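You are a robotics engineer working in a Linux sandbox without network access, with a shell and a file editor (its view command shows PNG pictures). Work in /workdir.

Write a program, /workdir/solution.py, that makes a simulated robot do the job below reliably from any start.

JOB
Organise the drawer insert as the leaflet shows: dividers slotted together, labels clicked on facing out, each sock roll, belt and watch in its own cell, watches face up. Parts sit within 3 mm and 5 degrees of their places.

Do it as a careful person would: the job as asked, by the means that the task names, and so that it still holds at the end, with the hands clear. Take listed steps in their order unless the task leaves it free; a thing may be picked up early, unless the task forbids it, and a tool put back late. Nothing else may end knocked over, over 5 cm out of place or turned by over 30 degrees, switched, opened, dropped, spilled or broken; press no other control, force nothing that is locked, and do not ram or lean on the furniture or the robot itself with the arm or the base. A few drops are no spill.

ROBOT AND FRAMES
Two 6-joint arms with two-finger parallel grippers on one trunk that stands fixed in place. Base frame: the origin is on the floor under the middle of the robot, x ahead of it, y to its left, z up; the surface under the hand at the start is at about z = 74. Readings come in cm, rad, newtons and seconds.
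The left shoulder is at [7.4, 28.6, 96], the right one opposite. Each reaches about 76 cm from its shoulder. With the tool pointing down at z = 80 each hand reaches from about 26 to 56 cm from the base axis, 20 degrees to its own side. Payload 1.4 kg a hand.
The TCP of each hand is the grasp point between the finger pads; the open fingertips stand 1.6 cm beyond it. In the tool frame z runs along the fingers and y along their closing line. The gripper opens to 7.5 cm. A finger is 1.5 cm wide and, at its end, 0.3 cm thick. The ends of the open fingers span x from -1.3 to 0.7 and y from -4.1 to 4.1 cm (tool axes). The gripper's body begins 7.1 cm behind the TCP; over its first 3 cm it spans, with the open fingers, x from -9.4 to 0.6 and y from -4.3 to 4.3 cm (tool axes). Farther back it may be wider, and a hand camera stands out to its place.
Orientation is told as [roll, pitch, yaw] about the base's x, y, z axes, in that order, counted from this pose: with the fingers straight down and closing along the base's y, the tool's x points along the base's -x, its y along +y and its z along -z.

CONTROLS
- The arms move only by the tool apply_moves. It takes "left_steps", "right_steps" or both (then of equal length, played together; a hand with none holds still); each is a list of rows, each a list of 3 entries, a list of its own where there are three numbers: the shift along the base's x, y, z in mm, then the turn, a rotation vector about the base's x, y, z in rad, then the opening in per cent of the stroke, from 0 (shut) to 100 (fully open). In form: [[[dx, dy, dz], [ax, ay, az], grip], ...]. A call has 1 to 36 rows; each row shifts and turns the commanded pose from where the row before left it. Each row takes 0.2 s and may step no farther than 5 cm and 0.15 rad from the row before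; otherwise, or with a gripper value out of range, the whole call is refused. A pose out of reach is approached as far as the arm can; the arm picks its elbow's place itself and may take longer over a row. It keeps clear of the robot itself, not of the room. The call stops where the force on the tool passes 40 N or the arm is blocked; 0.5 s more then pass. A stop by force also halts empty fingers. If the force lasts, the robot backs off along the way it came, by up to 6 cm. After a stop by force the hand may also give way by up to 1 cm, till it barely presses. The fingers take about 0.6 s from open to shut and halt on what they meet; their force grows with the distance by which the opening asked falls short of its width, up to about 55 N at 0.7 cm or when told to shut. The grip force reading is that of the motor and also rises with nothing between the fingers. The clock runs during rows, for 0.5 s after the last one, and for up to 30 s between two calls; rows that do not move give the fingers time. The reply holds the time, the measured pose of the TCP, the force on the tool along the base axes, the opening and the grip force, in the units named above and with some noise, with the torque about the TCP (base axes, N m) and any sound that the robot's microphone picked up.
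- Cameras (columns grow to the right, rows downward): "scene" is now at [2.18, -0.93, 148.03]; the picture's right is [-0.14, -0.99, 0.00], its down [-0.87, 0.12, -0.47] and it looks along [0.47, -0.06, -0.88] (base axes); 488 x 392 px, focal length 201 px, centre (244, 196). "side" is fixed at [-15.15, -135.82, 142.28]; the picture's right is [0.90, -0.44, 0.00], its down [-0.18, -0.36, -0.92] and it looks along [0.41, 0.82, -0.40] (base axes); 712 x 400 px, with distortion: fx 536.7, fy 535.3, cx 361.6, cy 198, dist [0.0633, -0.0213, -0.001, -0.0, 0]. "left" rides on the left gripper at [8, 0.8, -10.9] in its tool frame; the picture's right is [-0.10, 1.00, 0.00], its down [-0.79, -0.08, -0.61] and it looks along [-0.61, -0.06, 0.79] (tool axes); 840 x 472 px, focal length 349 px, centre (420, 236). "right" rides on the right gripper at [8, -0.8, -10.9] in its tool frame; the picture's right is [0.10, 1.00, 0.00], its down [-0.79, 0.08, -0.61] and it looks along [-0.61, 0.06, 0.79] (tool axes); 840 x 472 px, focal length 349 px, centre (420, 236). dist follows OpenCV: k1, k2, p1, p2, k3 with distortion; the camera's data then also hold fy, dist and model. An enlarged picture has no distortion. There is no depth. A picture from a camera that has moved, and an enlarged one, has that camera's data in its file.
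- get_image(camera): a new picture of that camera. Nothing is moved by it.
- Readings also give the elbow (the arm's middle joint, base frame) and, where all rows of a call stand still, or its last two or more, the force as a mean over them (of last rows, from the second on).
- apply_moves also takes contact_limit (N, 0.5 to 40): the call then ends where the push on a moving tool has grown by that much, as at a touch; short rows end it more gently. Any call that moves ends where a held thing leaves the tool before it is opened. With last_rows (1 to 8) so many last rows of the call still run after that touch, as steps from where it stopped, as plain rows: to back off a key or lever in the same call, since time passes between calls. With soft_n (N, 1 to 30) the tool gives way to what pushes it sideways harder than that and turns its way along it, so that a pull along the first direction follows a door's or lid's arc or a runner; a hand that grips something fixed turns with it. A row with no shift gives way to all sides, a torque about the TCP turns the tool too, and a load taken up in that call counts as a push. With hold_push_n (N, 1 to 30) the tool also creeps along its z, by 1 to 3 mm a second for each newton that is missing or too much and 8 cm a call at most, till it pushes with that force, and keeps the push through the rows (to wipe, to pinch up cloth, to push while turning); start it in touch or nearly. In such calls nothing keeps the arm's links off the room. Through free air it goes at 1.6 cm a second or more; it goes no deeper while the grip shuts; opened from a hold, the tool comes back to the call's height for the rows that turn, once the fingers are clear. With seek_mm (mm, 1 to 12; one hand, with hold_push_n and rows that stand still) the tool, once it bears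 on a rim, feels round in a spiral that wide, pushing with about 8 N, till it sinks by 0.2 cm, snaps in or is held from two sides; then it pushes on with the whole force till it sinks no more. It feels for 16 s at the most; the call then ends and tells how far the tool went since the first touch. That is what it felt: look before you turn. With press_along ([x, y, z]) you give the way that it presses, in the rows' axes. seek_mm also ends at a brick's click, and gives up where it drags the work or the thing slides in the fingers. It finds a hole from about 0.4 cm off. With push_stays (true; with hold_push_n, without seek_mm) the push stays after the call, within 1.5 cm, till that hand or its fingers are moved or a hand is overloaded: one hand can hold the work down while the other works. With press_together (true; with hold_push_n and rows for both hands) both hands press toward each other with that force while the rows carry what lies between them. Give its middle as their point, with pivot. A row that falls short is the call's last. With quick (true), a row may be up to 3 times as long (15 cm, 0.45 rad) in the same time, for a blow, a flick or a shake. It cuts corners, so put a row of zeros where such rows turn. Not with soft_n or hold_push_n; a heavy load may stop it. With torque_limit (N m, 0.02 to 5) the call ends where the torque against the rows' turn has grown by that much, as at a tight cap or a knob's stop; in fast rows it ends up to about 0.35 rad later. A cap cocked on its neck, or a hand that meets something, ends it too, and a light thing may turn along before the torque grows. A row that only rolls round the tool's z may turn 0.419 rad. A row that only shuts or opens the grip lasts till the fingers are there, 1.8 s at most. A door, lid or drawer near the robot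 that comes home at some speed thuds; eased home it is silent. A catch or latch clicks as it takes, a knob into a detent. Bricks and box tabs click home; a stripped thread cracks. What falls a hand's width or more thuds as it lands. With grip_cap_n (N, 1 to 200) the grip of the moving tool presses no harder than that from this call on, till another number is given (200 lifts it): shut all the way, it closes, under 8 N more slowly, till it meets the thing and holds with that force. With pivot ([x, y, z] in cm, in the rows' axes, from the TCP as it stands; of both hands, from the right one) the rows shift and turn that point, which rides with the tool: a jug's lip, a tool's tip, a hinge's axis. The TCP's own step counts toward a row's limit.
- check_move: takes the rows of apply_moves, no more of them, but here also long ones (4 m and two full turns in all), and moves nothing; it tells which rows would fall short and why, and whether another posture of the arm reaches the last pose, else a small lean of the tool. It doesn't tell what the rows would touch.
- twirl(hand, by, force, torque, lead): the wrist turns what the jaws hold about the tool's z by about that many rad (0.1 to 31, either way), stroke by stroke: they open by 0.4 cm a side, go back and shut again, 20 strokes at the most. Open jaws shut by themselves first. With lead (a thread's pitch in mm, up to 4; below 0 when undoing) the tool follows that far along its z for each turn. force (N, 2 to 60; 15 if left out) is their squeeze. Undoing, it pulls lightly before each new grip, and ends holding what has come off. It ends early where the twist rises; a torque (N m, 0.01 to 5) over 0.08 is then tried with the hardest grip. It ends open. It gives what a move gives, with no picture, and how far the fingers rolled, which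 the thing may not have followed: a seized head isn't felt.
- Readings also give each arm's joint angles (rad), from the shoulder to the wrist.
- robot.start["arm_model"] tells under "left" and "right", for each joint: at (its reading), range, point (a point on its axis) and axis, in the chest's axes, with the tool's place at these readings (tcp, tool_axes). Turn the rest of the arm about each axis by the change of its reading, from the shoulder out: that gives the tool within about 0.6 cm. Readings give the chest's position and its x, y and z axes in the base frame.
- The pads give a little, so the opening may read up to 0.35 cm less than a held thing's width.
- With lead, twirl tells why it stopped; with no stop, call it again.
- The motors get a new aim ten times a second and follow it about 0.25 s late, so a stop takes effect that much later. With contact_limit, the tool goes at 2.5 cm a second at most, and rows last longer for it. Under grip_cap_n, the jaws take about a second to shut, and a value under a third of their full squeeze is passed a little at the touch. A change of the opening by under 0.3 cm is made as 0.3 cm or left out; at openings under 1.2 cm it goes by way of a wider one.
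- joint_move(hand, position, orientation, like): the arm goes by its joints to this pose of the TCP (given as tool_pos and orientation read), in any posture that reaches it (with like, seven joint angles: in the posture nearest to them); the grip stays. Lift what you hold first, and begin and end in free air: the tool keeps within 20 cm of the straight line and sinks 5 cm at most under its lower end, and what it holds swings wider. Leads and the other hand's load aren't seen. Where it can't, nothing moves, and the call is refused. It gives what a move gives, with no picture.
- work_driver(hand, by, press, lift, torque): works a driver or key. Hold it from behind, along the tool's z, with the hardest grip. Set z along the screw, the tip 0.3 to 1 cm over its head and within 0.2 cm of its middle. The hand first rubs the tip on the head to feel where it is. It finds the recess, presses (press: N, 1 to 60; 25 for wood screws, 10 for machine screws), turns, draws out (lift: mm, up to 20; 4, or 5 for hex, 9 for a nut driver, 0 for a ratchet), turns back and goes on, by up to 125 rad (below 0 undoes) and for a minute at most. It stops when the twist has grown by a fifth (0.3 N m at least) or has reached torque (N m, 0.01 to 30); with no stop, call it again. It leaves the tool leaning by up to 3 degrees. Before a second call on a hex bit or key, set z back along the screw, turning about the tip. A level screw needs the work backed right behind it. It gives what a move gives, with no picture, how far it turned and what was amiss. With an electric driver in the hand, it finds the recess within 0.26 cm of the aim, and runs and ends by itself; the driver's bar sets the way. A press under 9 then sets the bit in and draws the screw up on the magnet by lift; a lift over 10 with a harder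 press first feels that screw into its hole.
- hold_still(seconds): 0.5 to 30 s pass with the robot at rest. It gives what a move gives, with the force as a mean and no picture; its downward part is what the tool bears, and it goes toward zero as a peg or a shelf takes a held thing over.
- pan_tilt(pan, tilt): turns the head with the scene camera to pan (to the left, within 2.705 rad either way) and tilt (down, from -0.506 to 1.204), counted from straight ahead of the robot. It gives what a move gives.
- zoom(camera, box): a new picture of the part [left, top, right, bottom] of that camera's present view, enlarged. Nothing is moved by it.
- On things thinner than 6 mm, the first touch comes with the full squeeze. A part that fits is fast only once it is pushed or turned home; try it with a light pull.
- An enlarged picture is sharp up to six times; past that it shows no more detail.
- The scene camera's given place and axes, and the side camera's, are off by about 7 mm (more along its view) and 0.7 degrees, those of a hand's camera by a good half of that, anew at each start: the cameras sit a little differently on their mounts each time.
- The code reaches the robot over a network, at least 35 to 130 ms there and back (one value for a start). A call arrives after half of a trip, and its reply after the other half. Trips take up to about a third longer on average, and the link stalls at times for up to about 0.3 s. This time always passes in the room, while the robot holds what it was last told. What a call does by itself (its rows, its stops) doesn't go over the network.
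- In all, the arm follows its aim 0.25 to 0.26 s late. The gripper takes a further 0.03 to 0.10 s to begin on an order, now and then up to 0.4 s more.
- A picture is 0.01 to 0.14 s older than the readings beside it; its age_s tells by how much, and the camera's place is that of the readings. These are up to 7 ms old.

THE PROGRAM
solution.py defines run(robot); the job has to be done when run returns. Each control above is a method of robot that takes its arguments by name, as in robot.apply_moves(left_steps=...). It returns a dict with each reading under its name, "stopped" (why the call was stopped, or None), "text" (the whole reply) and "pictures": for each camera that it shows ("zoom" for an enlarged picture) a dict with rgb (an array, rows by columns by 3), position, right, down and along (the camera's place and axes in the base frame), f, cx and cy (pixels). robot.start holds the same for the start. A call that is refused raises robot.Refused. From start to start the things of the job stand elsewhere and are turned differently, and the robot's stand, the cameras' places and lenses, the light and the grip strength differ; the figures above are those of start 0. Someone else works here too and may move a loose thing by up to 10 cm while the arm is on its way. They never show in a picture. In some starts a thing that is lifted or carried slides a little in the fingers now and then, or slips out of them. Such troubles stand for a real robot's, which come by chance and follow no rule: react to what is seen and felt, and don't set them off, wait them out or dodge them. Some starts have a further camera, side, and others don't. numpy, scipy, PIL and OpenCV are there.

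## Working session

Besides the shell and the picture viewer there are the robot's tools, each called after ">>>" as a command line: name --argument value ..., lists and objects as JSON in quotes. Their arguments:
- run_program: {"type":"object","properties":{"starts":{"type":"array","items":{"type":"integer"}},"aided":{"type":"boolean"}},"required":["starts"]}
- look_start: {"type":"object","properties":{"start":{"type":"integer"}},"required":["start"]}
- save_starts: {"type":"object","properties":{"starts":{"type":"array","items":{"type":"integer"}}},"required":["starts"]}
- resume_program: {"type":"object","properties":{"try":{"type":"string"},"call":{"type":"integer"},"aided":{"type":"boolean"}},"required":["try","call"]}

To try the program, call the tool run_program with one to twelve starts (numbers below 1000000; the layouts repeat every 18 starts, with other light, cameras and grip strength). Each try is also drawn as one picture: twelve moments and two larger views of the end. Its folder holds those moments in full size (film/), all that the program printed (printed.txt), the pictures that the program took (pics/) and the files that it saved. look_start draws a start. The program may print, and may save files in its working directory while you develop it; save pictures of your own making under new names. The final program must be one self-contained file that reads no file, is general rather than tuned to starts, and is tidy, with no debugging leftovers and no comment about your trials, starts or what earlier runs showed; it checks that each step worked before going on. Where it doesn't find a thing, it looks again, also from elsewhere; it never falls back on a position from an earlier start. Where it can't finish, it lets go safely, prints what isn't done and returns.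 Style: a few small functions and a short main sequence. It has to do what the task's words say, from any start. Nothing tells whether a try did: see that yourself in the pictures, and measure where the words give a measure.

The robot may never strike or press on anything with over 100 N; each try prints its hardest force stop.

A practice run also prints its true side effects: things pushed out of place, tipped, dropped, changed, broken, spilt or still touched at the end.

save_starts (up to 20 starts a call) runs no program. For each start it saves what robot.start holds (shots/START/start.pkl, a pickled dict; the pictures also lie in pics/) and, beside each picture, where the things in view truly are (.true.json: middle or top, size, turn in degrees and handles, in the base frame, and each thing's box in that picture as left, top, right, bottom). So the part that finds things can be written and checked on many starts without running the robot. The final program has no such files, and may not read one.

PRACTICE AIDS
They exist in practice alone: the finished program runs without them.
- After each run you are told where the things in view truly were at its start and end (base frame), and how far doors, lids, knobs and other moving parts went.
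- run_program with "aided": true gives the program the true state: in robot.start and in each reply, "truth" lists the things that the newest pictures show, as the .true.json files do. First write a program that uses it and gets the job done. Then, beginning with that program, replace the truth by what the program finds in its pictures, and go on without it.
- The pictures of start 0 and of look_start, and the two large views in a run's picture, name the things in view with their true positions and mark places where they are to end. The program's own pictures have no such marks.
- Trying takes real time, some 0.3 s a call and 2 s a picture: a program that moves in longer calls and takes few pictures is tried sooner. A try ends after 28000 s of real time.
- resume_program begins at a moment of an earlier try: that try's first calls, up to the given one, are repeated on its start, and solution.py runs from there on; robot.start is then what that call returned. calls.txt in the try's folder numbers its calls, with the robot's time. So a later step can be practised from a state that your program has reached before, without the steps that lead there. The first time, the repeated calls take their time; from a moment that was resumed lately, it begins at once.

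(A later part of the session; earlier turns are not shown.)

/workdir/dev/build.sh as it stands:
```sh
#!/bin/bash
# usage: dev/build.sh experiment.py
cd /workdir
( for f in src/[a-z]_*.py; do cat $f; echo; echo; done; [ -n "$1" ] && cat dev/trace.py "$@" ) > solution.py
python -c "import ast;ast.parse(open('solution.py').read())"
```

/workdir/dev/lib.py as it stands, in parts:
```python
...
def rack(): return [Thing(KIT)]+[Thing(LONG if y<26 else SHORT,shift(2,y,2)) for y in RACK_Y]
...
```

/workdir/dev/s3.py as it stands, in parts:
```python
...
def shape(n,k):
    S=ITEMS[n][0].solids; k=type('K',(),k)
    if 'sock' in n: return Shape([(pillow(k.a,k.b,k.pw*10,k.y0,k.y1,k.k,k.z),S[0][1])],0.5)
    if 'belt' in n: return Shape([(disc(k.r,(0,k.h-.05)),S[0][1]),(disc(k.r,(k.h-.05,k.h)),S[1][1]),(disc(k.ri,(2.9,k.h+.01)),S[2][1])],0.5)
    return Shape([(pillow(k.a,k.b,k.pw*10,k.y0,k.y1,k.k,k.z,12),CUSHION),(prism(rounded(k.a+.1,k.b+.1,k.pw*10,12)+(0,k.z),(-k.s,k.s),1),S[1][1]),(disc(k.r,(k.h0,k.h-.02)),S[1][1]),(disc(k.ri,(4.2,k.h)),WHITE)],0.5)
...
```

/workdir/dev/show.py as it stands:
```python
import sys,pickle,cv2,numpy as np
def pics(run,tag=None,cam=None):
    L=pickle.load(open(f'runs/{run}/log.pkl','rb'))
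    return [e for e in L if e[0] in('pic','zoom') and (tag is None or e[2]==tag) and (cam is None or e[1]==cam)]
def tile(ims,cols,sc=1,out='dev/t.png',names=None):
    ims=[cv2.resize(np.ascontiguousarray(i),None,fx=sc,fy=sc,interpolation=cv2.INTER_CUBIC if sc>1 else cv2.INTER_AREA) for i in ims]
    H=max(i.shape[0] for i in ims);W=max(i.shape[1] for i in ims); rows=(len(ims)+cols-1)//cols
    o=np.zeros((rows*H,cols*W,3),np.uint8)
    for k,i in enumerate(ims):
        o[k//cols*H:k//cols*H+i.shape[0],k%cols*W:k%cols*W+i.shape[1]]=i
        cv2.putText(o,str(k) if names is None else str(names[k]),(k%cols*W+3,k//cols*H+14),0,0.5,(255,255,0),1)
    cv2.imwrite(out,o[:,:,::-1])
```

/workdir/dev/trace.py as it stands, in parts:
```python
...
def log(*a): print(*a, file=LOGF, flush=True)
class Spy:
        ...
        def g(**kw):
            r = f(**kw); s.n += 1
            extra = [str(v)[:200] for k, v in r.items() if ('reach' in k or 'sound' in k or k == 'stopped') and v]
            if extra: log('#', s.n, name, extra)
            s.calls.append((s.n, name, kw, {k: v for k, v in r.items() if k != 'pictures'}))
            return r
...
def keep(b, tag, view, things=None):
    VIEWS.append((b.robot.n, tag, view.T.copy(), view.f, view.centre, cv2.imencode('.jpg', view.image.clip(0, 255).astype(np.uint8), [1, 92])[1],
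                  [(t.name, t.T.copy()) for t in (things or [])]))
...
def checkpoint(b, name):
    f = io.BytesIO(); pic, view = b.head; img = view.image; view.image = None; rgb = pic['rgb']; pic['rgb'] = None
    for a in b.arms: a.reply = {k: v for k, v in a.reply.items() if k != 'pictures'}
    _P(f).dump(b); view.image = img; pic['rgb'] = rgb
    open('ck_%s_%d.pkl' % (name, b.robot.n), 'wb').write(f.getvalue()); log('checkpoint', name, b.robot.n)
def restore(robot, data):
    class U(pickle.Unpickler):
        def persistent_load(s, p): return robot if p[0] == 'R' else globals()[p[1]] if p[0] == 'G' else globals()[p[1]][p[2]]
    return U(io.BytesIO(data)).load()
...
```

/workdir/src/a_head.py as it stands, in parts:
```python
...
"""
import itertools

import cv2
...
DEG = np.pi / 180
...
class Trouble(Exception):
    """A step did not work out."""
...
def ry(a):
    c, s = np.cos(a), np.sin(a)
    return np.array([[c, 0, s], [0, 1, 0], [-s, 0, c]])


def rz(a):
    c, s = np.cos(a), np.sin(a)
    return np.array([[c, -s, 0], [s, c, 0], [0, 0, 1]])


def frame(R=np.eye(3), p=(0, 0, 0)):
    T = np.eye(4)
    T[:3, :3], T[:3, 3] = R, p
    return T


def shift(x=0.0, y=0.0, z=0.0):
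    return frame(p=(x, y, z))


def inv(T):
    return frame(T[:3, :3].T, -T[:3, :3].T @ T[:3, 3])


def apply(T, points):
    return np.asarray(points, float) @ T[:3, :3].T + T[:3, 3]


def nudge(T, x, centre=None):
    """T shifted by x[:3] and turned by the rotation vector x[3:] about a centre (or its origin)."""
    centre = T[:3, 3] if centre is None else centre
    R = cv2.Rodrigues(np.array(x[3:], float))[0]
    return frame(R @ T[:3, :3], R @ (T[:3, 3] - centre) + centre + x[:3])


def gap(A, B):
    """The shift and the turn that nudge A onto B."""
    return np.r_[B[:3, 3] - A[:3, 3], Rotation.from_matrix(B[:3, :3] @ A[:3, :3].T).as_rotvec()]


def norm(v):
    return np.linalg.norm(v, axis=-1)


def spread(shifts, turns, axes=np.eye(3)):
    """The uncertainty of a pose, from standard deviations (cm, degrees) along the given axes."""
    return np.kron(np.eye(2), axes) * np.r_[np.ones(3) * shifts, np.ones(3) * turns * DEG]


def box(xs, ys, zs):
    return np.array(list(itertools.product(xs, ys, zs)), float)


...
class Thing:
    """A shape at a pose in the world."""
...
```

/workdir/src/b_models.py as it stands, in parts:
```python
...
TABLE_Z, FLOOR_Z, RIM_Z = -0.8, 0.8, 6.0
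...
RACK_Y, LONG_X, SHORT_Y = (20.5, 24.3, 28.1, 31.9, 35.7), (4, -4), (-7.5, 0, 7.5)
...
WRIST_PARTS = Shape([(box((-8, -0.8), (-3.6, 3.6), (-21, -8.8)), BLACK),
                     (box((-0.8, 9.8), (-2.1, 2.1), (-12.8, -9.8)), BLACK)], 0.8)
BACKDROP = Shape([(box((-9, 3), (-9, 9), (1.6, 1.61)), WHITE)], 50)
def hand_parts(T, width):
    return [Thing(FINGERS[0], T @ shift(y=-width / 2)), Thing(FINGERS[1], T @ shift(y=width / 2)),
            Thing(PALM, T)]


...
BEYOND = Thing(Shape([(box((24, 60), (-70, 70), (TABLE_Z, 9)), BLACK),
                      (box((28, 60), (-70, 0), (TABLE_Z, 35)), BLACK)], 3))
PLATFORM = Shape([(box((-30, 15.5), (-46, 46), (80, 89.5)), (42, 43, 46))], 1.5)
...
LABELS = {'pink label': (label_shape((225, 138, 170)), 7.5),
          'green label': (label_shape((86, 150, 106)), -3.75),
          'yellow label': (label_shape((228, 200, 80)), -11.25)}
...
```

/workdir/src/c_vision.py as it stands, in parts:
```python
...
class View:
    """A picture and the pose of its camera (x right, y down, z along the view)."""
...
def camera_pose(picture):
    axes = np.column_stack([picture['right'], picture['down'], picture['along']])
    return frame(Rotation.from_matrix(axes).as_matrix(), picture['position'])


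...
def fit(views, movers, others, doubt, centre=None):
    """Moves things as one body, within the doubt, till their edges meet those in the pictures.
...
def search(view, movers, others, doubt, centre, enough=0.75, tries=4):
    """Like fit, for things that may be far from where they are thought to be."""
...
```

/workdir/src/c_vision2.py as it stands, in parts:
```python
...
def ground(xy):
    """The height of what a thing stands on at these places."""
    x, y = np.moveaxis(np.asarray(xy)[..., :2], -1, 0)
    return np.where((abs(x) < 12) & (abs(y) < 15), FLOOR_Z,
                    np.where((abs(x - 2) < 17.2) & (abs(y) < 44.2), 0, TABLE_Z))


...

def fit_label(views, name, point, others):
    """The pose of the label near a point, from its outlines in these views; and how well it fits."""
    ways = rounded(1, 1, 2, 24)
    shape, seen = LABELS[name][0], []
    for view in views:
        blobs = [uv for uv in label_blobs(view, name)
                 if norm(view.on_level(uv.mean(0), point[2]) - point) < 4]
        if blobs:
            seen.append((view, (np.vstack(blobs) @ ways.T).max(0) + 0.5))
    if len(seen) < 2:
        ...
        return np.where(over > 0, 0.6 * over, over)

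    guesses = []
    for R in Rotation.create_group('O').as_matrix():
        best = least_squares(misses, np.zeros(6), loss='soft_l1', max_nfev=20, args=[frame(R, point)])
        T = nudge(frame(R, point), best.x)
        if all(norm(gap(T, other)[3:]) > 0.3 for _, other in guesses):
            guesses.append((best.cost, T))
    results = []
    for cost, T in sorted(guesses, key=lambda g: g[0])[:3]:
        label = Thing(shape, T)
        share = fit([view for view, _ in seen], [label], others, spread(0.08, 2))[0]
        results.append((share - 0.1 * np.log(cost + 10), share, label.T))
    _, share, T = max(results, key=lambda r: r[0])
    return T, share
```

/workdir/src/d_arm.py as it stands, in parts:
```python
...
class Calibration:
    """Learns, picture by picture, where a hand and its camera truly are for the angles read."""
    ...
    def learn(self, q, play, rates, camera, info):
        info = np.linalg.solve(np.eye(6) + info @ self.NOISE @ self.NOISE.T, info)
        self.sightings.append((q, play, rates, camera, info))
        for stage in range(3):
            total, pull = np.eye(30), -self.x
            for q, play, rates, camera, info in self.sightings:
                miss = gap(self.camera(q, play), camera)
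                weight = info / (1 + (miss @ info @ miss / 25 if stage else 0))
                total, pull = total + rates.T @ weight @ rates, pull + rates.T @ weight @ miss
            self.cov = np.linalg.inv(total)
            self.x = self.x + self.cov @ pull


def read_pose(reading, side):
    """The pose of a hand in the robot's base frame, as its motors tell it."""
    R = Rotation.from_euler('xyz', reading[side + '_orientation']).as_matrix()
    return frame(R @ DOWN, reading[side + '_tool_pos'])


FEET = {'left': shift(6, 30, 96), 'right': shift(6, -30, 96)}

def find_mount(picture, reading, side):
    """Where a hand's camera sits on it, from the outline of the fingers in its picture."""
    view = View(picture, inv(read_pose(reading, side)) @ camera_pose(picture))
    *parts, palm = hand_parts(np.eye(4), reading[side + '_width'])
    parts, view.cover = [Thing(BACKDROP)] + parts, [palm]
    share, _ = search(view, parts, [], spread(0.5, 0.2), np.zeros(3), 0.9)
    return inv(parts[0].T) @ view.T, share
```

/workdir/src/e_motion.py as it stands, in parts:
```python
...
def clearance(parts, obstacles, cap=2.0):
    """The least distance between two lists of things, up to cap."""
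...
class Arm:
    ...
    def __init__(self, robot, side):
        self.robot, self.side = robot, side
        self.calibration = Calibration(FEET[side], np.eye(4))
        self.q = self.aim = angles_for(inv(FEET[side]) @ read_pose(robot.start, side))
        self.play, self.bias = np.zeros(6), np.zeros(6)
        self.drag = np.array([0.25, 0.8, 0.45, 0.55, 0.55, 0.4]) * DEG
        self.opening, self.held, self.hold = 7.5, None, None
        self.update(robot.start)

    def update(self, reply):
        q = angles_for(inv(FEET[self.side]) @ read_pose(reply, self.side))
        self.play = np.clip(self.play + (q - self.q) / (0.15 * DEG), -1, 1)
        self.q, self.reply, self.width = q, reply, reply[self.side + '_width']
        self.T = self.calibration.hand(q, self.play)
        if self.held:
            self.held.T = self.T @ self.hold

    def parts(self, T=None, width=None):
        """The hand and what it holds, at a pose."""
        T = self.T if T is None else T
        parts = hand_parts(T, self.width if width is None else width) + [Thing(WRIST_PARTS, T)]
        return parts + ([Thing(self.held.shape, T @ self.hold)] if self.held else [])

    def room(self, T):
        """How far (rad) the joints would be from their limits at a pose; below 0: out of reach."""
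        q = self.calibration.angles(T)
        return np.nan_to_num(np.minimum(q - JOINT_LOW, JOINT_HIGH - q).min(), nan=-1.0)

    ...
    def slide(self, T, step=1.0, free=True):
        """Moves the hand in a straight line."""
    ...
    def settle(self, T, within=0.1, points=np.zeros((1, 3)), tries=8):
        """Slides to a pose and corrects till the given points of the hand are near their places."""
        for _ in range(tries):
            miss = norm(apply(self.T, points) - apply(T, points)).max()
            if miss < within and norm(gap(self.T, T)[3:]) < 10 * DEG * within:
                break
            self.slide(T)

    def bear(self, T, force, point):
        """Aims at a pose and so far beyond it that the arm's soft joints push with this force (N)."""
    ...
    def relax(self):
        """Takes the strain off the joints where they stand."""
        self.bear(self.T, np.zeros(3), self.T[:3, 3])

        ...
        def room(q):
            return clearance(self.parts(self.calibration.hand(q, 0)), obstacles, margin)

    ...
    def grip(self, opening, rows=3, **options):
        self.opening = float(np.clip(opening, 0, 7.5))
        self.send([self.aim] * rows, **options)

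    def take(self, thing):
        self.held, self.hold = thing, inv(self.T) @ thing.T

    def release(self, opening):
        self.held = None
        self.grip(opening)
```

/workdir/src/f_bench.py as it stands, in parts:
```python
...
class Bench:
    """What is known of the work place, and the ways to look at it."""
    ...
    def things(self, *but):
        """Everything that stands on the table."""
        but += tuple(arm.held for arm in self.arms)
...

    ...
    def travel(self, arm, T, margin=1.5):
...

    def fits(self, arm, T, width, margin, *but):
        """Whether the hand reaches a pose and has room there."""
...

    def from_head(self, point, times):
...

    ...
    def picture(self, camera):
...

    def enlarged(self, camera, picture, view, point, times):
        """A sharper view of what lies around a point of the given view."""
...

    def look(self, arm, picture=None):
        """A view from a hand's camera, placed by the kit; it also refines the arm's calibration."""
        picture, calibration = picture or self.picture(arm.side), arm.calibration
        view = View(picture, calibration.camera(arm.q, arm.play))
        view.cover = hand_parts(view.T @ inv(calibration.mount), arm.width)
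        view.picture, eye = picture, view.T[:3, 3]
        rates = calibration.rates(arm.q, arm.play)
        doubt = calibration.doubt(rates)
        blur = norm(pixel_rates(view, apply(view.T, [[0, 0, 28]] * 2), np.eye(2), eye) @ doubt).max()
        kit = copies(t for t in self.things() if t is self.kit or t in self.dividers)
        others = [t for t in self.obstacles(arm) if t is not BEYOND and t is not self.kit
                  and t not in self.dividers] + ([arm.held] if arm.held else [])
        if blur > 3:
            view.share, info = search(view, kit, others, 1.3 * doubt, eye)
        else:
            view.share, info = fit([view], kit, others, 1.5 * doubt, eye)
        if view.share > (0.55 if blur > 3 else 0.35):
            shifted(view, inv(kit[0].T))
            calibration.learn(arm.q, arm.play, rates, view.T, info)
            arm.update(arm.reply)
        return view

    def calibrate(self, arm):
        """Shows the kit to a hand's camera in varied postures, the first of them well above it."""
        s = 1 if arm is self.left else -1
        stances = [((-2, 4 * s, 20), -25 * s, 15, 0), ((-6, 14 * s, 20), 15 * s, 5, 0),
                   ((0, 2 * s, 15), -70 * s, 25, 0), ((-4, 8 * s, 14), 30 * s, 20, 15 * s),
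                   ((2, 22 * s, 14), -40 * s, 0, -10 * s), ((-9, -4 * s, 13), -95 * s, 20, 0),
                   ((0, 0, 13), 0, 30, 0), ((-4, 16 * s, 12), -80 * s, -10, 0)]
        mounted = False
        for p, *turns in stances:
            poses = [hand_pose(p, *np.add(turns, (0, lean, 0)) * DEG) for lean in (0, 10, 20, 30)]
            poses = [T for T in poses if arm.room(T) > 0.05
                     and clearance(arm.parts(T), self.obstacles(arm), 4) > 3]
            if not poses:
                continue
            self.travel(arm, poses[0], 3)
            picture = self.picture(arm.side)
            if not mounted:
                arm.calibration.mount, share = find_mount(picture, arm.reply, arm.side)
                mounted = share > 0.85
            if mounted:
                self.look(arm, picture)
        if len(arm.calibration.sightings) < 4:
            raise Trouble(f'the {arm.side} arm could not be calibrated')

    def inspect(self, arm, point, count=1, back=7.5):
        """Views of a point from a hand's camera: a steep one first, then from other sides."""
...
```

```bash
cd /workdir && git mv 2>/dev/null; mv src/g_dividers.py src/h_dividers.py && python - <<'E'
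import re
p='src/a_head.py'; s=open(p).read()
s=s.replace("import itertools\n","import functools\nimport itertools\nfrom collections import namedtuple\n")
open(p,'w').write(s)

p='src/d_arm.py'; s=open(p).read()
s=s.replace("""        self.sightings.append((q, play, rates, camera, info))
        for stage""","""        self.sightings.append((q, play, rates, camera, info))
        self.solve()

    def solve(self):
        for stage""")
i=s.index('def find_mount')
s=s[:i]+'''def find_mount(pictures, mount, width):
    """Where a hand's camera truly sits on it, from the outline of the fingers in its pictures."""
    view = View(dict(pictures[0], rgb=np.mean([p['rgb'] for p in pictures], 0)), mount)
    *parts, palm = hand_parts(np.eye(4), width)
    parts, view.cover = [Thing(BACKDROP)] + parts, [palm]
    share, _ = search(view, parts, [], spread(0.5, 0.2), np.zeros(3), 0.9, 8)
    return inv(parts[0].T) @ view.T, share
'''
open(p,'w').write(s)

p='src/f_bench.py'; s=open(p).read()
s=s.replace("""        mounted = False
        for p, *turns in stances:""","""        calibration, pictures = arm.calibration, []
        for p, *turns in stances:""")
s=s.replace("""            picture = self.picture(arm.side)
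            if not mounted:
                arm.calibration.mount, share = find_mount(picture, arm.reply, arm.side)
                mounted = share > 0.85
            if mounted:
                self.look(arm, picture)
        if len(arm.calibration.sightings) < 4:
            raise Trouble(f'the {arm.side} arm could not be calibrated')
""","""            pictures.append(self.look(arm).picture)
        calibration.mount, share = find_mount(pictures, calibration.mount, arm.width)
        if len(calibration.sightings) < 4 or share < 0.7:
            raise Trouble(f'the {arm.side} arm could not be calibrated')
        calibration.solve()
        arm.update(arm.reply)
""")
s=s.replace("""    def look(self, arm, picture=None):""","""    def look(self, arm):""")
s=s.replace("picture, calibration = picture or self.picture(arm.side), arm.calibration","picture, calibration = self.picture(arm.side), arm.calibration")
open(p,'w').write(s)

p='src/e_motion.py'; s=open(p).read()
s=s.replace("""        self.calibration = Calibration(FEET[side], np.eye(4))
""","""        mount = inv(read_pose(robot.start, side)) @ camera_pose(robot.start['pictures'][side])
        self.calibration = Calibration(FEET[side], mount)
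""")
open(p,'w').write(s)
E
cat > src/g_carry.py <<'E'
# ---------------------------------------------------------------- picking up and putting down

Grasp = namedtuple('Grasp', 'T width cost')     # the hand's pose on a thing, and the width it holds
Spot = namedtuple('Spot', 'put rest way')       # where a thing is let go, where it rests, and how


def grasp_at(centre, R, depth, width, cost=0.0):
    """A grasp whose fingertips go this deep past a centre."""
    return Grasp(frame(R, centre) @ shift(0.13, 0, depth - 1.52), width, cost)


def raised(hand, height):
    """A hand's pose moved up, square to its closing line."""
    up = np.array([0, 0, 1]) - hand[2, 1] * hand[:3, 1]
    return shift(*up * height / norm(up)) @ hand


def reach_ease(arm, hand):
    """How easily an arm reaches a pose and the way up from it, up to 1; below 0: not safely."""
    if hand[2, 2] > -0.35 or arm.room(hand) < 0:
        return -9.0
    return min(1.0, (min(arm.room(hand), arm.room(raised(hand, 5))) - 0.08) / 0.25)


def space_ease(hand, opening, obstacles):
    """How much room a hand has at a pose, up to 1; below 0: too little."""
    *fingers, palm = hand_parts(hand, opening)
    return min(1.0, (clearance(fingers, obstacles, 0.3) - 0.1) / 0.1,
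               (clearance(hand_parts(raised(hand, 0.4), opening)[:2], obstacles, 0.6) - 0.12) / 0.4,
               clearance([palm, Thing(WRIST_PARTS, hand)], obstacles, 1.6) - 0.6)


def plan_move(bench, thing, grasps, goals, stops):
    """The arm, grasp and spot that begin the shortest series of regrasps to one of the goals."""
    spots, obstacles = [Spot(thing.T, thing.T, None)] + goals + stops, bench.things(thing) + bench.limits

    @functools.lru_cache(None)
    def reached(i, taking):
        T = spots[i].rest if taking else spots[i].put
        eases = {(arm, k): reach_ease(arm, T @ g.T) for arm in bench.arms for k, g in enumerate(grasps)}
        return {key: ease for key, ease in eases.items() if ease > -0.3}

    @functools.lru_cache(None)
    def space(i, taking, k):
        T = spots[i].rest if taking else spots[i].put
        return space_ease(T @ grasps[k].T, grasps[k].width + (1.0 if taking else 0.5), obstacles)

    def moves(i, level, least):
        """The worth of each way from one spot to the spots of a level."""
        for j, onward in level.items():
            for (arm, k), ease in reached(i, True).items():
                ease = min(ease, reached(j, False).get((arm, k), -9))
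                if ease > least and space(i, True, k) > least and space(j, False, k) > least:
                    ease = min(ease, space(i, True, k), space(j, False, k))
                    yield onward + ease - grasps[k].cost, arm, grasps[k], spots[j]

    for least in (0.0, -0.3):
        level, rest = dict.fromkeys(range(1, len(goals) + 1), 0.0), range(len(goals) + 1, len(spots))
        while level:
            best = max(moves(0, level, least), key=lambda move: move[0], default=None)
            if best:
                return best[1:]
            worth = {i: [move[0] for move in moves(i, level, least + 0.1)] for i in rest}
            level, rest = {i: max(w) for i, w in worth.items() if w}, [i for i in rest if not worth[i]]
    raise Trouble(f'there is no way to move the {thing.name}')


def pick_up(bench, arm, thing, grasp, confirm, squeeze=200):
    """Takes a thing and lifts it, once confirm has seen it in its place from right above."""
    arm.grip(grasp.width + 1.0, 1)
    bench.travel(arm, raised(thing.T @ grasp.T, 6))
    confirm(bench, thing, bench.look(arm))
    hand = thing.T @ grasp.T
    arm.settle(raised(hand, 2.5), 0.2)
    arm.settle(hand, 0.12)
    arm.grip(0, 1, grip_cap_n=squeeze)
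    log('picked', thing.name, 'width', arm.width, 'of', grasp.width, 'force', arm.reply[arm.side + '_grasp_force'])
    if not 0.5 * grasp.width < arm.width < grasp.width + 1.0:
        raise Trouble(f'the {thing.name} was not caught')
    x = gap(inv(grasp.T), inv(arm.T) @ thing.T)
    thing.T = arm.T @ nudge(inv(grasp.T), x * [1, 0, 1, 0, 1, 0])
    arm.take(thing)
    arm.slide(raised(arm.T, 6), 1.5)


def check_hold(bench, arm, views):
    """Measures where a held thing sits between the fingers, in which it may have slid."""
    thing = arm.held
    doubt = spread([0.25, 0.04, 0.25], [1, 6, 1], arm.T[:3, :3])
    before = thing.T
    share = fit(views, [thing], bench.things() + bench.limits[1:], doubt)[0]
    x = gap(inv(arm.T) @ before, inv(arm.T) @ thing.T)
    log('  hold', thing.name, round(share, 2), x[:3], x[3:] / DEG)
    for v in views: keep(bench, 'hold', v, [thing])
    arm.take(thing)
    return share


def let_go(arm):
    arm.release(arm.width + 0.9)
    arm.slide(raised(arm.T, 6))


def set_down(bench, arm, place):
    arm.settle(shift(z=2) @ place @ inv(arm.hold), 0.2)
    arm.settle(place @ inv(arm.hold), 0.15, tries=3)
    let_go(arm)
E
cat > src/i_labels.py <<'E'
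# ---------------------------------------------------------------- labels

def label_grasps():
    """Grasps from all round a label: by its ends, by its legs, and from its web to its short leg."""
    grasps = []
    for angle, flip in itertools.product(np.arange(48) * 7.5 * DEG, (0, np.pi)):
        R = ry(angle) @ rz(flip)
        grasps.append(grasp_at((0, 0, 0.2), R, 0.4, 4.4))
        for y in (0, -1.1, 1.1):
            if abs(np.cos(angle)) > 0.7:
                cost = 0.3 * abs(y) + 0.5 * abs(np.sin(angle))
                grasps += [grasp_at((0, y, -0.3), rz(90 * DEG) @ R, 0.4, 1.68, cost),
                           grasp_at((0.4, y, -0.3), ry(90 * DEG) @ rz(90 * DEG) @ R, 0.6, 1.6, 0.5 + cost)]
    return [g for g in grasps if g.width != 1.6 or g.T[0, 2] < 0]


def label_stops(label):
    """Where a label can rest between two grasps: on the insert's left wall, or on the empty rack."""
    stops = [Spot(shift(z=0.7) @ T, T, hang_label)
             for T in (frame(rz(90 * DEG), (x, 15.5, RIM_Z)) for x in (-8.3, 0, 8.3))]
    for yaw, (turn, tilt) in itertools.product(np.arange(8) * 45 * DEG,
                                               ((90, 0), (90, 25), (180, 0), (180, 25))):
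        poses = [frame(rz(yaw) @ ry(-angle * DEG), (1, 28, 0)) for angle in (turn + tilt, turn)]
        poses = [shift(z=-apply(T, label.shape.corners)[:, 2].min()) @ T for T in poses]
        stops.append(Spot(shift(z=0.05) @ poses[0], poses[1], set_down))
    return stops


def confirm_label(bench, label, view):
    """Refines a label's pose by a view, if it is still there."""
    trial = Thing(label.shape, label.T)
    share = fit([view], [trial], bench.things(label), spread(0.08, 1.5))[0]
    x = gap(label.T, trial.T); log('  confirm', label.name, round(share, 2), x[:3], x[3:] / DEG)
    keep(bench, 'confirm', view, [trial])
    if share < 0.5:
        raise Trouble(f'the {label.name} is not where it was')
    label.T = trial.T


def straddle(arm, place):
    """Lowers a label's long leg beside the wall, leans it on the wall and slides the label down."""
    tips = apply(arm.hold, box((-0.7,), (-2.2, 2.2), (-2,)))
    for x, z in ((-0.35, 2.3), (-0.35, 0.7)):
        arm.settle(place @ shift(x, 0, z) @ inv(arm.hold), 0.13, tips)
    for x, z in ((0.2, 0.7), (0.1, 0)):
        arm.slide(place @ shift(x, 0, z) @ inv(arm.hold), 0.3, False)
        log('  straddle', x, z, gap(place, arm.held.T)[:3], gap(place, arm.held.T)[3:] / DEG)
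    if arm.held.T[2, 3] > place[2, 3] + 0.3:
        raise Trouble('a label does not go over the wall')


def hang_label(bench, arm, place):
    straddle(arm, place)
    let_go(arm)


def click_label(bench, arm, place):
    straddle(arm, shift(z=0.7) @ place)
    for force in (5, 12, 20, 28):
        arm.bear(place @ inv(arm.hold), (0, 0, -force), place[:3, 3])
        log('  press', force, gap(place, arm.held.T)[:3], gap(place, arm.held.T)[3:] / DEG, arm.reply[arm.side + '_wrist_force'])
    arm.relax()
    log('  relaxed', gap(place, arm.held.T)[:3], gap(place, arm.held.T)[3:] / DEG)
    let_go(arm)
E
cat dev/s4.py | head -30; ls shots | head -30
```

```text
exec(open('dev/lib.py').read()); exec(open('dev/scn.py').read())
XS=pickle.load(open('dev/sceneX.pkl','rb'))
names=['white sock','grey sock','black sock','pink sock','teal sock','red sock','black belt','brown belt','cream belt','gold watch']
def true_items(s):
    W,t=truth(s); out=[]
    for n,(k,p,yaw,tilt) in zip(names,t[6:]):
        h={'s':2.38,'b':1.5,'w':2.2}[n.split()[1][0]]; out.append(Thing(ITEMS[n][0],frame(rz((yaw+90)*DEG),p-[0,0,h]),n))
    return out
def feats(c): L=np.log(c+12); return np.stack([L.mean(-1),L[...,0]-L[...,1],L[...,2]-L[...,1]],-1)
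def stats(v,things,R):
    uv=np.stack(np.meshgrid(np.arange(0,v.size[0],3.),np.arange(0,v.size[1],3.)),-1).reshape(-1,2)
    d,c,i=cast(v,rack()+things,uv); obs=sample(v.image,uv); e=np.exp(c)-12
    mat=norm(e-MAT)<1; wood=(norm(e-WOOD)<1)
    g=np.median((e/obs)[mat|wood],0); obs=obs*g
    for n,m in (('mat',mat),('wood',wood),('felt',norm(e-FELT)<1),('rim',norm(e-WHITE)<1)):
        if m.sum()>20: R.setdefault(n,[]).append(np.median(obs[m],0))
    for k,t in enumerate(things):
        for j,(_,paint) in enumerate(t.shape.solids):
            sh=e.sum(1)/np.sum(paint); same=(i==6+k)&(norm(e/sh[:,None]-paint)<1)
            for tag,m in (('top',same&(sh>0.9)&(sh<1.01)),('side',same&(sh<0.75)&(sh>0.4))):
                if m.sum()>8: R.setdefault((t.name,j,tag),[]).append(np.median(obs[m],0))
if __name__=='__main__':
    R={};H={}
    for s in range(18):
        P=survey(s); stats(View(P[3],XS[s]@camera_pose(P[3])),true_items(s),R)
    TT=pickle.load(open('dev/items3.pkl','rb'))
    for v in views('014'):
        if v.tag=='zoom': stats(v,[Thing(ITEMS[n][0],T,n) for n,T in TT.items()],H)
    for k in list(R)+[k for k in H if k not in R]:
        print(k,*[(np.median(D[k],0).round(),feats(np.array(D[k])).std(0)) if k in D else '-' for D in (R,H)])
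0
1
10
11
12
13
14
15
16
17
2
3
4
5
6
7
8
9
```

```bash
cd /workdir && cat > dev/mock.py <<'E'
exec(open('/workdir/dev/lib.py').read())
def log(*a): pass
def keep(*a): pass
LAY={0:(35.5,-4),1:(45.9,-4),2:(40.5,1),3:(40.5,6),4:(40.5,6),5:(45.5,11),6:(39.9,1.9),7:(45.5,-4),8:(35.5,6),9:(40.5,6),10:(40.5,1),11:(45.5,6),12:(50.4,-3.5),13:(45.5,11),14:(45.5,6),15:(50.5,6),16:(40.5,11),17:(45.5,-4)}
PLACES=[frame(rz(-90*DEG),(x,0,FLOOR_Z+2)) for x in LONG_X]+[shift(0,y,FLOOR_Z+2) for y in SHORT_Y]
def mock(lay,seated=True):
    class R: start=pickle.load(open('shots/0/start.pkl','rb'))
    b=Bench(R); b.base=inv(shift(*LAY[lay],74.8)); b.limits=[BEYOND,Thing(PLATFORM,b.base)]
    for a in b.arms: a.calibration.foot=b.base@FEET[a.side]; a.update(a.reply)
    if seated:
        for d,p in zip(b.dividers,PLACES): d.T=p
    return b
def desc(T):
    R=T[:3,:3]; return 'yaw %.0f lean %.0f'%(np.arctan2(-R[0,1],R[1,1])/DEG,np.sign(-R[2,0])*np.arccos(-R[2,2])/DEG)
E
cat > dev/m4.py <<'E'
exec(open('/workdir/dev/mock.py').read())
G=label_grasps(); print(len(G))
# layout, name, x, y, direction of the web (deg), turn
C=[(0,'pink',18.9,37.2,76,90),(0,'green',-1.9,42.6,212,90),(0,'yellow',6.5,39.9,59,90),(1,'yellow',17,39,30,90),(1,'pink',10,39.2,0,90),(1,'green',-14.7,32,75,90),
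(3,'green',-15.7,40.5,40,90),(4,'pink',10.5,45,110,90),(5,'green',-16.7,42,-25,180),(5,'pink',14.5,41,170,90),(6,'pink',20.5,43,75,90),(7,'yellow',21,38.8,90,90),(7,'pink',18.2,45,50,90),(7,'green',-12,44.5,-15,90),
(8,'yellow',20,36,115,90),(9,'pink',18,40,155,90),(11,'yellow',3,46,90,90),(12,'yellow',17,41.8,0,90),(12,'pink',5.5,39.5,90,90),(15,'yellow',17.5,40,150,90),(16,'yellow',17,46,165,90),(17,'pink',21.5,44,-20,180),(17,'yellow',2,45.3,235,90),(2,'yellow',2,41.2,180,0),(13,'yellow',2,41.2,180,0),(12,'yellow',0,30,77,270)]
for lay,n,x,y,yaw,turn in C:
    b=mock(lay); n+=' label'; L=Thing(LABELS[n][0],frame(rz((yaw+180)*DEG)@ry(-turn*DEG),(x,y,0)),n)
    z=ground(apply(L.T,L.shape.corners)).max()
    L.T=shift(z=2.4 if turn==0 else z-apply(L.T,L.shape.corners)[:,2].min())@L.T
    b.loose[n]=L; goal=shift(-12.5,LABELS[n][1],RIM_Z); out=[]; t=time.time()
    for _ in range(6):
        try: arm,g,spot=plan_move(b,L,G,[Spot(goal,goal,click_label)],label_stops(L))
        except Trouble: out.append('FAIL'); break
        out.append('%s w%.1f [%s e%.1f/%.1f] -> %s[%s]'%(arm.side[0],g.width,desc(L.T@g.T),reach_ease(arm,L.T@g.T),space_ease(L.T@g.T,g.width+1,b.things(L)),spot.way.__name__[:4],desc(spot.put@g.T))); L.T=spot.rest
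        if spot.way is click_label: break
    print(lay,n,'%.0fs'%(time.time()-t),*out,flush=True)
E
python dev/m4.py
```

```text
330
0 pink label 4s l w1.6 [yaw -14 lean 30 e1.0/1.0] -> set_[yaw -45 lean 30] l w4.4 [yaw 45 lean -22 e1.0/1.0] -> hang[yaw -90 lean 68] l w1.7 [yaw -0 lean -0 e1.0/1.0] -> clic[yaw -90 lean -0]
0 green label 2s l w4.4 [yaw 32 lean 38 e0.2/0.6] -> hang[yaw 90 lean -52] l w1.7 [yaw -0 lean -0 e1.0/1.0] -> clic[yaw -90 lean -0]
0 yellow label 4s l w4.4 [yaw 59 lean -8 e1.0/1.0] -> set_[yaw 45 lean -8] l w4.4 [yaw 45 lean -22 e1.0/1.0] -> hang[yaw -90 lean 68] l w1.7 [yaw -0 lean 7 e1.0/1.0] -> clic[yaw -90 lean 7]
1 yellow label 3s l w4.4 [yaw 30 lean 38 e1.0/0.6] -> set_[yaw 90 lean 13] l w4.4 [yaw 90 lean -22 e1.0/1.0] -> hang[yaw -90 lean 68] l w1.7 [yaw -0 lean 22 e1.0/1.0] -> clic[yaw -90 lean 22]
1 pink label 4s l w1.6 [yaw -90 lean 0 e0.8/0.1] -> set_[yaw -0 lean 0] l w4.4 [yaw 90 lean -22 e1.0/1.0] -> hang[yaw -90 lean 68] l w1.7 [yaw -0 lean 7 e1.0/1.0] -> clic[yaw -90 lean 7]
1 green label 2s l w4.4 [yaw 75 lean -22 e1.0/1.0] -> hang[yaw -90 lean 68] l w1.7 [yaw -0 lean 15 e1.0/1.0] -> clic[yaw -90 lean 15]
3 green label 4s l w1.6 [yaw -50 lean 0 e1.0/1.0] -> set_[yaw 90 lean 0] l w4.4 [yaw -0 lean 38 e1.0/0.6] -> hang[yaw 90 lean -52] l w1.7 [yaw -0 lean -0 e1.0/1.0] -> clic[yaw -90 lean -0]
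4 pink label 4s l w4.4 [yaw -70 lean -7 e0.9/1.0] -> set_[yaw -0 lean -7] l w4.4 [yaw -0 lean 38 e1.0/0.6] -> hang[yaw 90 lean -52] l w1.7 [yaw -0 lean -0 e1.0/1.0] -> clic[yaw -90 lean -0]
5 green label 4s FAIL
5 pink label 2s l w4.4 [yaw -10 lean 38 e1.0/0.2] -> hang[yaw 90 lean -52] l w1.7 [yaw -0 lean -0 e1.0/1.0] -> clic[yaw -90 lean -0]
6 pink label 4s l w1.6 [yaw -15 lean 38 e1.0/1.0] -> set_[yaw -0 lean 38] l w4.4 [yaw 90 lean -22 e1.0/1.0] -> hang[yaw -90 lean 68] l w1.7 [yaw -0 lean -0 e1.0/1.0] -> clic[yaw -90 lean -0]
7 yellow label 4s l w1.6 [yaw -0 lean 45 e1.0/1.0] -> set_[yaw -0 lean 45] l w4.4 [yaw 90 lean -22 e1.0/1.0] -> hang[yaw -90 lean 68] l w1.7 [yaw -0 lean 22 e1.0/1.0] -> clic[yaw -90 lean 22]
7 pink label 4s l w1.6 [yaw -40 lean 45 e1.0/1.0] -> set_[yaw -0 lean 45] l w4.4 [yaw 90 lean -22 e1.0/1.0] -> hang[yaw -90 lean 68] l w1.7 [yaw -0 lean 7 e1.0/1.0] -> clic[yaw -90 lean 7]
7 green label 4s l w4.4 [yaw -15 lean -15 e1.0/1.0] -> set_[yaw 90 lean -15] l w4.4 [yaw 90 lean -22 e1.0/1.0] -> hang[yaw -90 lean 68] l w1.7 [yaw -0 lean 7 e1.0/1.0] -> clic[yaw -90 lean 7]
8 yellow label 8s l w1.6 [yaw 25 lean 45 e1.0/0.6] -> set_[yaw -0 lean 50] l w4.4 [yaw -90 lean 0 e1.0/1.0] -> set_[yaw -0 lean 0] l w4.4 [yaw -0 lean 38 e0.4/0.6] -> hang[yaw 90 lean -52] l w1.7 [yaw -0 lean -0 e1.0/1.0] -> clic[yaw -90 lean -0]
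9 pink label 2s l w4.4 [yaw -25 lean 38 e1.0/0.6] -> hang[yaw 90 lean -52] l w1.7 [yaw -0 lean -0 e1.0/1.0] -> clic[yaw -90 lean -0]
11 yellow label 4s l w4.4 [yaw -90 lean -30 e0.3/0.4] -> set_[yaw -0 lean -5] l w4.4 [yaw -0 lean 38 e1.0/0.6] -> hang[yaw 90 lean -52] l w1.7 [yaw -0 lean 7 e1.0/1.0] -> clic[yaw -90 lean 7]
12 yellow label 3s l w4.4 [yaw -0 lean 38 e1.0/0.2] -> set_[yaw 90 lean 13] l w4.4 [yaw 90 lean -22 e1.0/1.0] -> hang[yaw -90 lean 68] l w1.7 [yaw -0 lean 30 e1.0/1.0] -> clic[yaw -90 lean 30]
12 pink label 4s l w1.6 [yaw -0 lean 15 e1.0/1.0] -> set_[yaw -0 lean 15] l w4.4 [yaw 90 lean -22 e1.0/1.0] -> hang[yaw -90 lean 68] l w1.7 [yaw -0 lean 15 e1.0/1.0] -> clic[yaw -90 lean 15]
15 yellow label 4s l w4.4 [yaw -30 lean 52 e0.9/-0.2] -> hang[yaw 90 lean -38] l w1.7 [yaw -0 lean 15 e1.0/1.0] -> clic[yaw -90 lean 15]
16 yellow label 2s l w4.4 [yaw -15 lean 38 e1.0/0.6] -> hang[yaw 90 lean -52] l w1.7 [yaw -0 lean -0 e1.0/1.0] -> clic[yaw -90 lean -0]
17 pink label 4s FAIL
17 yellow label 2s l w4.4 [yaw 55 lean 38 e1.0/0.6] -> hang[yaw 90 lean -52] l w1.7 [yaw -0 lean 22 e1.0/1.0] -> clic[yaw -90 lean 22]
2 yellow label 0s l w1.7 [yaw -90 lean 7 e0.2/1.0] -> clic[yaw -90 lean 7]
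13 yellow label 2s l w4.4 [yaw -0 lean 15 e1.0/0.7] -> hang[yaw 90 lean 15] l w1.7 [yaw -0 lean -0 e1.0/1.0] -> clic[yaw -90 lean -0]
12 yellow label 4s FAIL
```

```bash
cd /workdir && python - <<'E'
p='src/i_labels.py'; s=open(p).read()
s=s.replace("grasps.append(grasp_at((0, 0, 0.2), R, 0.4, 4.4))","grasps.append(grasp_at((0, 0, 0.2 if R[2, 2] < 0.2 else -0.4), R, 0.4, 4.4))")
s=s.replace("cost = 0.3 * abs(y) + 0.5 * abs(np.sin(angle))","cost = 0.3 * abs(y)")
s=s.replace("0.5 + cost)]","0.7 + cost)]")
s=s.replace("((90, 0), (90, 25), (180, 0), (180, 25))","((90, 0), (90, 25), (180, 0), (180, 30))")
open(p,'w').write(s)
p='src/g_carry.py'; s=open(p).read()
s=s.replace("(clearance(fingers, obstacles, 0.3) - 0.1) / 0.1","(clearance(fingers, obstacles, 0.3) - 0.09) / 0.06")
s=s.replace("""                    yield onward + ease - grasps[k].cost, arm, grasps[k], spots[j]""","""                    cost = sum(strain(T @ grasps[k].T) for T in (spots[i].rest, spots[j].put))
                    yield onward + ease - cost - grasps[k].cost, arm, grasps[k], spots[j]""")
s=s.replace('''def space_ease(''','''def strain(hand):
    """A cost for leaning, the more where that lays the hand's camera flat."""
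    return (np.arcsin(hand[2, 1]) ** 2 + (np.arctan2(-hand[2, 0], -hand[2, 2]) - 0.0) ** 2) * (0.7 if hand[2, 0] < 0 else 0.4)


def space_ease(''')
open(p,'w').write(s)
E
python dev/m4.py
```

```text
330
0 pink label 4s l w1.6 [yaw -14 lean 30 e1.0/1.0] -> set_[yaw -45 lean 30] l w4.4 [yaw 45 lean -22 e1.0/1.0] -> hang[yaw -90 lean 68] l w1.7 [yaw -0 lean -0 e1.0/1.0] -> clic[yaw -90 lean -0]
0 green label 2s l w4.4 [yaw 32 lean 38 e0.2/1.0] -> hang[yaw 90 lean -52] l w1.7 [yaw -0 lean -0 e1.0/1.0] -> clic[yaw -90 lean -0]
0 yellow label 5s l w4.4 [yaw 59 lean -0 e1.0/1.0] -> set_[yaw 45 lean -0] l w4.4 [yaw 45 lean -22 e1.0/1.0] -> hang[yaw -90 lean 68] l w1.7 [yaw -0 lean 7 e1.0/1.0] -> clic[yaw -90 lean 7]
1 yellow label 4s l w4.4 [yaw 30 lean 30 e1.0/1.0] -> set_[yaw 90 lean 5] l w4.4 [yaw 90 lean -22 e1.0/1.0] -> hang[yaw -90 lean 68] l w1.7 [yaw -0 lean 22 e1.0/1.0] -> clic[yaw -90 lean 22]
1 pink label 4s l w1.6 [yaw -90 lean 0 e0.8/0.1] -> set_[yaw 90 lean 0] l w4.4 [yaw -0 lean 38 e1.0/1.0] -> hang[yaw 90 lean -52] l w1.7 [yaw -0 lean 7 e1.0/1.0] -> clic[yaw -90 lean 7]
1 green label 2s l w4.4 [yaw 75 lean -22 e1.0/1.0] -> hang[yaw -90 lean 68] l w1.7 [yaw -0 lean 7 e1.0/1.0] -> clic[yaw -90 lean 7]
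3 green label 4s l w1.6 [yaw -50 lean 0 e1.0/1.0] -> set_[yaw 90 lean 0] l w4.4 [yaw -0 lean 38 e1.0/1.0] -> hang[yaw 90 lean -52] l w1.7 [yaw -0 lean -0 e1.0/1.0] -> clic[yaw -90 lean -0]
4 pink label 4s l w4.4 [yaw -70 lean -7 e0.9/1.0] -> set_[yaw -0 lean -7] l w4.4 [yaw -0 lean 38 e1.0/1.0] -> hang[yaw 90 lean -52] l w1.7 [yaw -0 lean -0 e1.0/1.0] -> clic[yaw -90 lean -0]
5 green label 7s l w4.4 [yaw -25 lean -22 e1.0/1.0] -> set_[yaw -0 lean 43] l w1.6 [yaw -90 lean -7 e1.0/1.0] -> set_[yaw 90 lean -7] l w4.4 [yaw -0 lean 38 e1.0/1.0] -> hang[yaw 90 lean -52] l w1.7 [yaw -0 lean -0 e1.0/1.0] -> clic[yaw -90 lean -0]
5 pink label 2s l w4.4 [yaw -10 lean 38 e1.0/0.2] -> hang[yaw 90 lean -52] l w1.7 [yaw -0 lean -0 e1.0/1.0] -> clic[yaw -90 lean -0]
6 pink label 4s l w1.6 [yaw -15 lean 38 e1.0/1.0] -> set_[yaw -0 lean 38] l w4.4 [yaw 90 lean -22 e1.0/1.0] -> hang[yaw -90 lean 68] l w1.7 [yaw -0 lean -0 e1.0/1.0] -> clic[yaw -90 lean -0]
7 yellow label 4s l w1.6 [yaw -0 lean 38 e1.0/1.0] -> set_[yaw -0 lean 38] l w4.4 [yaw 90 lean -22 e1.0/1.0] -> hang[yaw -90 lean 68] l w1.7 [yaw -0 lean 22 e1.0/1.0] -> clic[yaw -90 lean 22]
7 pink label 4s l w4.4 [yaw 50 lean 38 e1.0/1.0] -> set_[yaw 90 lean 13] l w4.4 [yaw 90 lean -22 e1.0/1.0] -> hang[yaw -90 lean 68] l w1.7 [yaw -0 lean 7 e1.0/1.0] -> clic[yaw -90 lean 7]
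7 green label 4s l w4.4 [yaw -15 lean -0 e1.0/1.0] -> set_[yaw 90 lean -0] l w4.4 [yaw 90 lean -22 e1.0/1.0] -> hang[yaw -90 lean 68] l w1.7 [yaw -0 lean 7 e1.0/1.0] -> clic[yaw -90 lean 7]
8 yellow label 9s l w1.6 [yaw 25 lean 45 e1.0/0.6] -> set_[yaw -0 lean 50] l w4.4 [yaw -90 lean 0 e1.0/1.0] -> set_[yaw -0 lean 0] l w4.4 [yaw -0 lean 38 e0.4/1.0] -> hang[yaw 90 lean -52] l w1.7 [yaw -0 lean -0 e1.0/1.0] -> clic[yaw -90 lean -0]
9 pink label 2s l w4.4 [yaw -25 lean 38 e1.0/0.8] -> hang[yaw 90 lean -52] l w1.7 [yaw -0 lean -0 e1.0/1.0] -> clic[yaw -90 lean -0]
11 yellow label 4s l w4.4 [yaw -90 lean -30 e0.3/0.7] -> set_[yaw -0 lean -5] l w4.4 [yaw -0 lean 38 e1.0/1.0] -> hang[yaw 90 lean -52] l w1.7 [yaw -0 lean 7 e1.0/1.0] -> clic[yaw -90 lean 7]
12 yellow label 4s l w4.4 [yaw -0 lean 38 e1.0/0.2] -> set_[yaw 90 lean 13] l w4.4 [yaw 90 lean -22 e1.0/1.0] -> hang[yaw -90 lean 68] l w1.7 [yaw -0 lean 30 e1.0/1.0] -> clic[yaw -90 lean 30]
12 pink label 4s l w1.6 [yaw -0 lean 8 e0.7/1.0] -> set_[yaw 90 lean 8] l w4.4 [yaw -0 lean 38 e1.0/1.0] -> hang[yaw 90 lean -52] l w1.7 [yaw -0 lean -0 e1.0/1.0] -> clic[yaw -90 lean -0]
15 yellow label 5s l w4.4 [yaw -30 lean 52 e0.9/-0.2] -> hang[yaw 90 lean -38] l w1.7 [yaw -0 lean 15 e1.0/1.0] -> clic[yaw -90 lean 15]
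16 yellow label 2s l w4.4 [yaw -15 lean 38 e1.0/1.0] -> hang[yaw 90 lean -52] l w1.7 [yaw -0 lean -0 e1.0/1.0] -> clic[yaw -90 lean -0]
17 pink label 6s FAIL
17 yellow label 2s l w4.4 [yaw 55 lean 38 e1.0/1.0] -> hang[yaw 90 lean -52] l w1.7 [yaw -0 lean 22 e1.0/1.0] -> clic[yaw -90 lean 22]
2 yellow label 0s l w1.7 [yaw -90 lean 7 e0.2/1.0] -> clic[yaw -90 lean 7]
13 yellow label 2s l w4.4 [yaw -0 lean 8 e1.0/0.7] -> hang[yaw 90 lean 8] l w1.7 [yaw -0 lean -0 e1.0/1.0] -> clic[yaw -90 lean -0]
12 yellow label 14s l w4.4 [yaw 77 lean -15 e1.0/1.0] -> set_[yaw -0 lean 45] l w1.7 [yaw 90 lean -0 e1.0/1.0] -> set_[yaw -90 lean -0] l w4.4 [yaw -0 lean 45 e1.0/1.0] -> set_[yaw 90 lean -20] l w4.4 [yaw 90 lean -15 e1.0/1.0] -> set_[yaw -0 lean 10] l w4.4 [yaw -0 lean 38 e1.0/1.0] -> hang[yaw 90 lean -52] l w1.7 [yaw -0 lean 30 e1.0/1.0] -> clic[yaw -90 lean 30]
```

```bash
cd /workdir && python - <<'E'
p='src/g_carry.py'; s=open(p).read()
i=s.index('def strain'); j=s.index('def space_ease')
s=s[:i]+'''def strain(hand):
    """A cost for leaning, and a high one where that lays the hand's camera flat."""
    return 0.5 * np.arccos(-hand[2, 2].clip(-1, 1)) ** 2 + 2 * (hand[2, 0] < -0.75)


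'''+s[j:]
open(p,'w').write(s)
p='src/c_vision2.py'; s=open(p).read()
s=s.replace('def fit_label(views, name, point, others):\n    """The pose of the label near a point, from its outlines in these views; and how well it fits."""',
 'def fit_label(views, name, point, others, likely=()):\n    """The pose of the label near a point, from its outlines in these views; and how well it fits."""')
s=s.replace("""    results = []
    for cost, T in sorted(guesses, key=lambda g: g[0])[:3]:
        label = Thing(shape, T)
        share = fit([view for view, _ in seen], [label], others, spread(0.08, 2))[0]
        results.append((share - 0.1 * np.log(cost + 10), share, label.T))
""","""    guesses = [(cost, T, spread(0.08, 2)) for cost, T in sorted(guesses, key=lambda g: g[0])[:3]]
    results = []
    for cost, T, doubt in guesses + [(0.5 * guesses[0][0], T, spread(0.2, 3)) for T in likely]:
        label = Thing(shape, T)
        share = fit([view for view, _ in seen], [label], others, doubt)[0]
        results.append((share - 0.1 * np.log(cost + 10), share, label.T))
    log('   fit_label', [(round(a, 2), round(b, 2)) for a, b, _ in results])
""")
open(p,'w').write(s)
E
cat > dev/x5.py <<'E'
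def lshow(tag, T): log(tag, T[:3, 3], 'x', T[:3, 0], 'z', T[:3, 2])
@traced
def run(robot):
    b = restore(robot, open('/workdir/runs/015_start18/ck_lab_268.pkl', 'rb').read())
    G = label_grasps()
    for n in ('green label', 'yellow label'):
        L = b.loose[n]; goal = shift(-12.5, LABELS[n][1], RIM_Z)
        for _ in range(4):
            arm, g, spot = plan_move(b, L, G, [Spot(goal, goal, click_label)], label_stops(L))
            log('MOVE', n, arm.side, g.width, spot.way.__name__, robot.n); lshow('  from', L.T); lshow('  to', spot.put)
            pick_up(b, arm, L, g, confirm_label)
            b.travel(arm, shift(z=4.5) @ spot.put @ inv(arm.hold))
            views = [b.look(arm), b.from_head(L.T[:3, 3], 6)]
            if spot.way is not set_down:
                v = b.look(b.right); v = b.enlarged('right', v.picture, v, L.T[:3, 3], 4); v.cover = b.left.parts()[:4]; views.append(v)
            check_hold(b, arm, views)
            checkpoint(b, 'hover')
            spot.way(b, arm, spot.put)
            arm.grip(7.5, 1)
            L.T = spot.rest; c = apply(L.T, (0, 0, -0.4))
            vs = b.inspect(arm, c, 3)
            T, share = fit_label(vs, n, c, b.things(L), [spot.rest])
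            L.T = T; log('  rests', round(share, 2), gap(spot.rest, T)[:3], gap(spot.rest, T)[3:] / DEG)
            for v in vs: keep(b, n, v, [L])
            if spot.way is click_label: break
E
python dev/m4.py | head -3; dev/build.sh dev/x5.py
```

```text
330
0 pink label 4s l w1.6 [yaw -14 lean 30 e1.0/1.0] -> set_[yaw -0 lean 30] l w4.4 [yaw -90 lean 38 e1.0/0.2] -> hang[yaw 90 lean -52] l w1.7 [yaw -0 lean -0 e1.0/1.0] -> clic[yaw -90 lean -0]
0 green label 2s l w4.4 [yaw 32 lean 38 e0.2/1.0] -> hang[yaw 90 lean -52] l w1.7 [yaw -0 lean -0 e1.0/1.0] -> clic[yaw -90 lean -0]
Traceback (most recent call last):
  File "/workdir/dev/m4.py", line 17, in <module>
    print(lay,n,'%.0fs'%(time.time()-t),*out,flush=True)
    ~~~~~^^^^^^^^^^^^^^^^^^^^^^^^^^^^^^^^^^^^^^^^^^^^^^^
BrokenPipeError: [Errno 32] Broken pipe
Exception ignored on flushing sys.stdout:
BrokenPipeError: [Errno 32] Broken pipe
```

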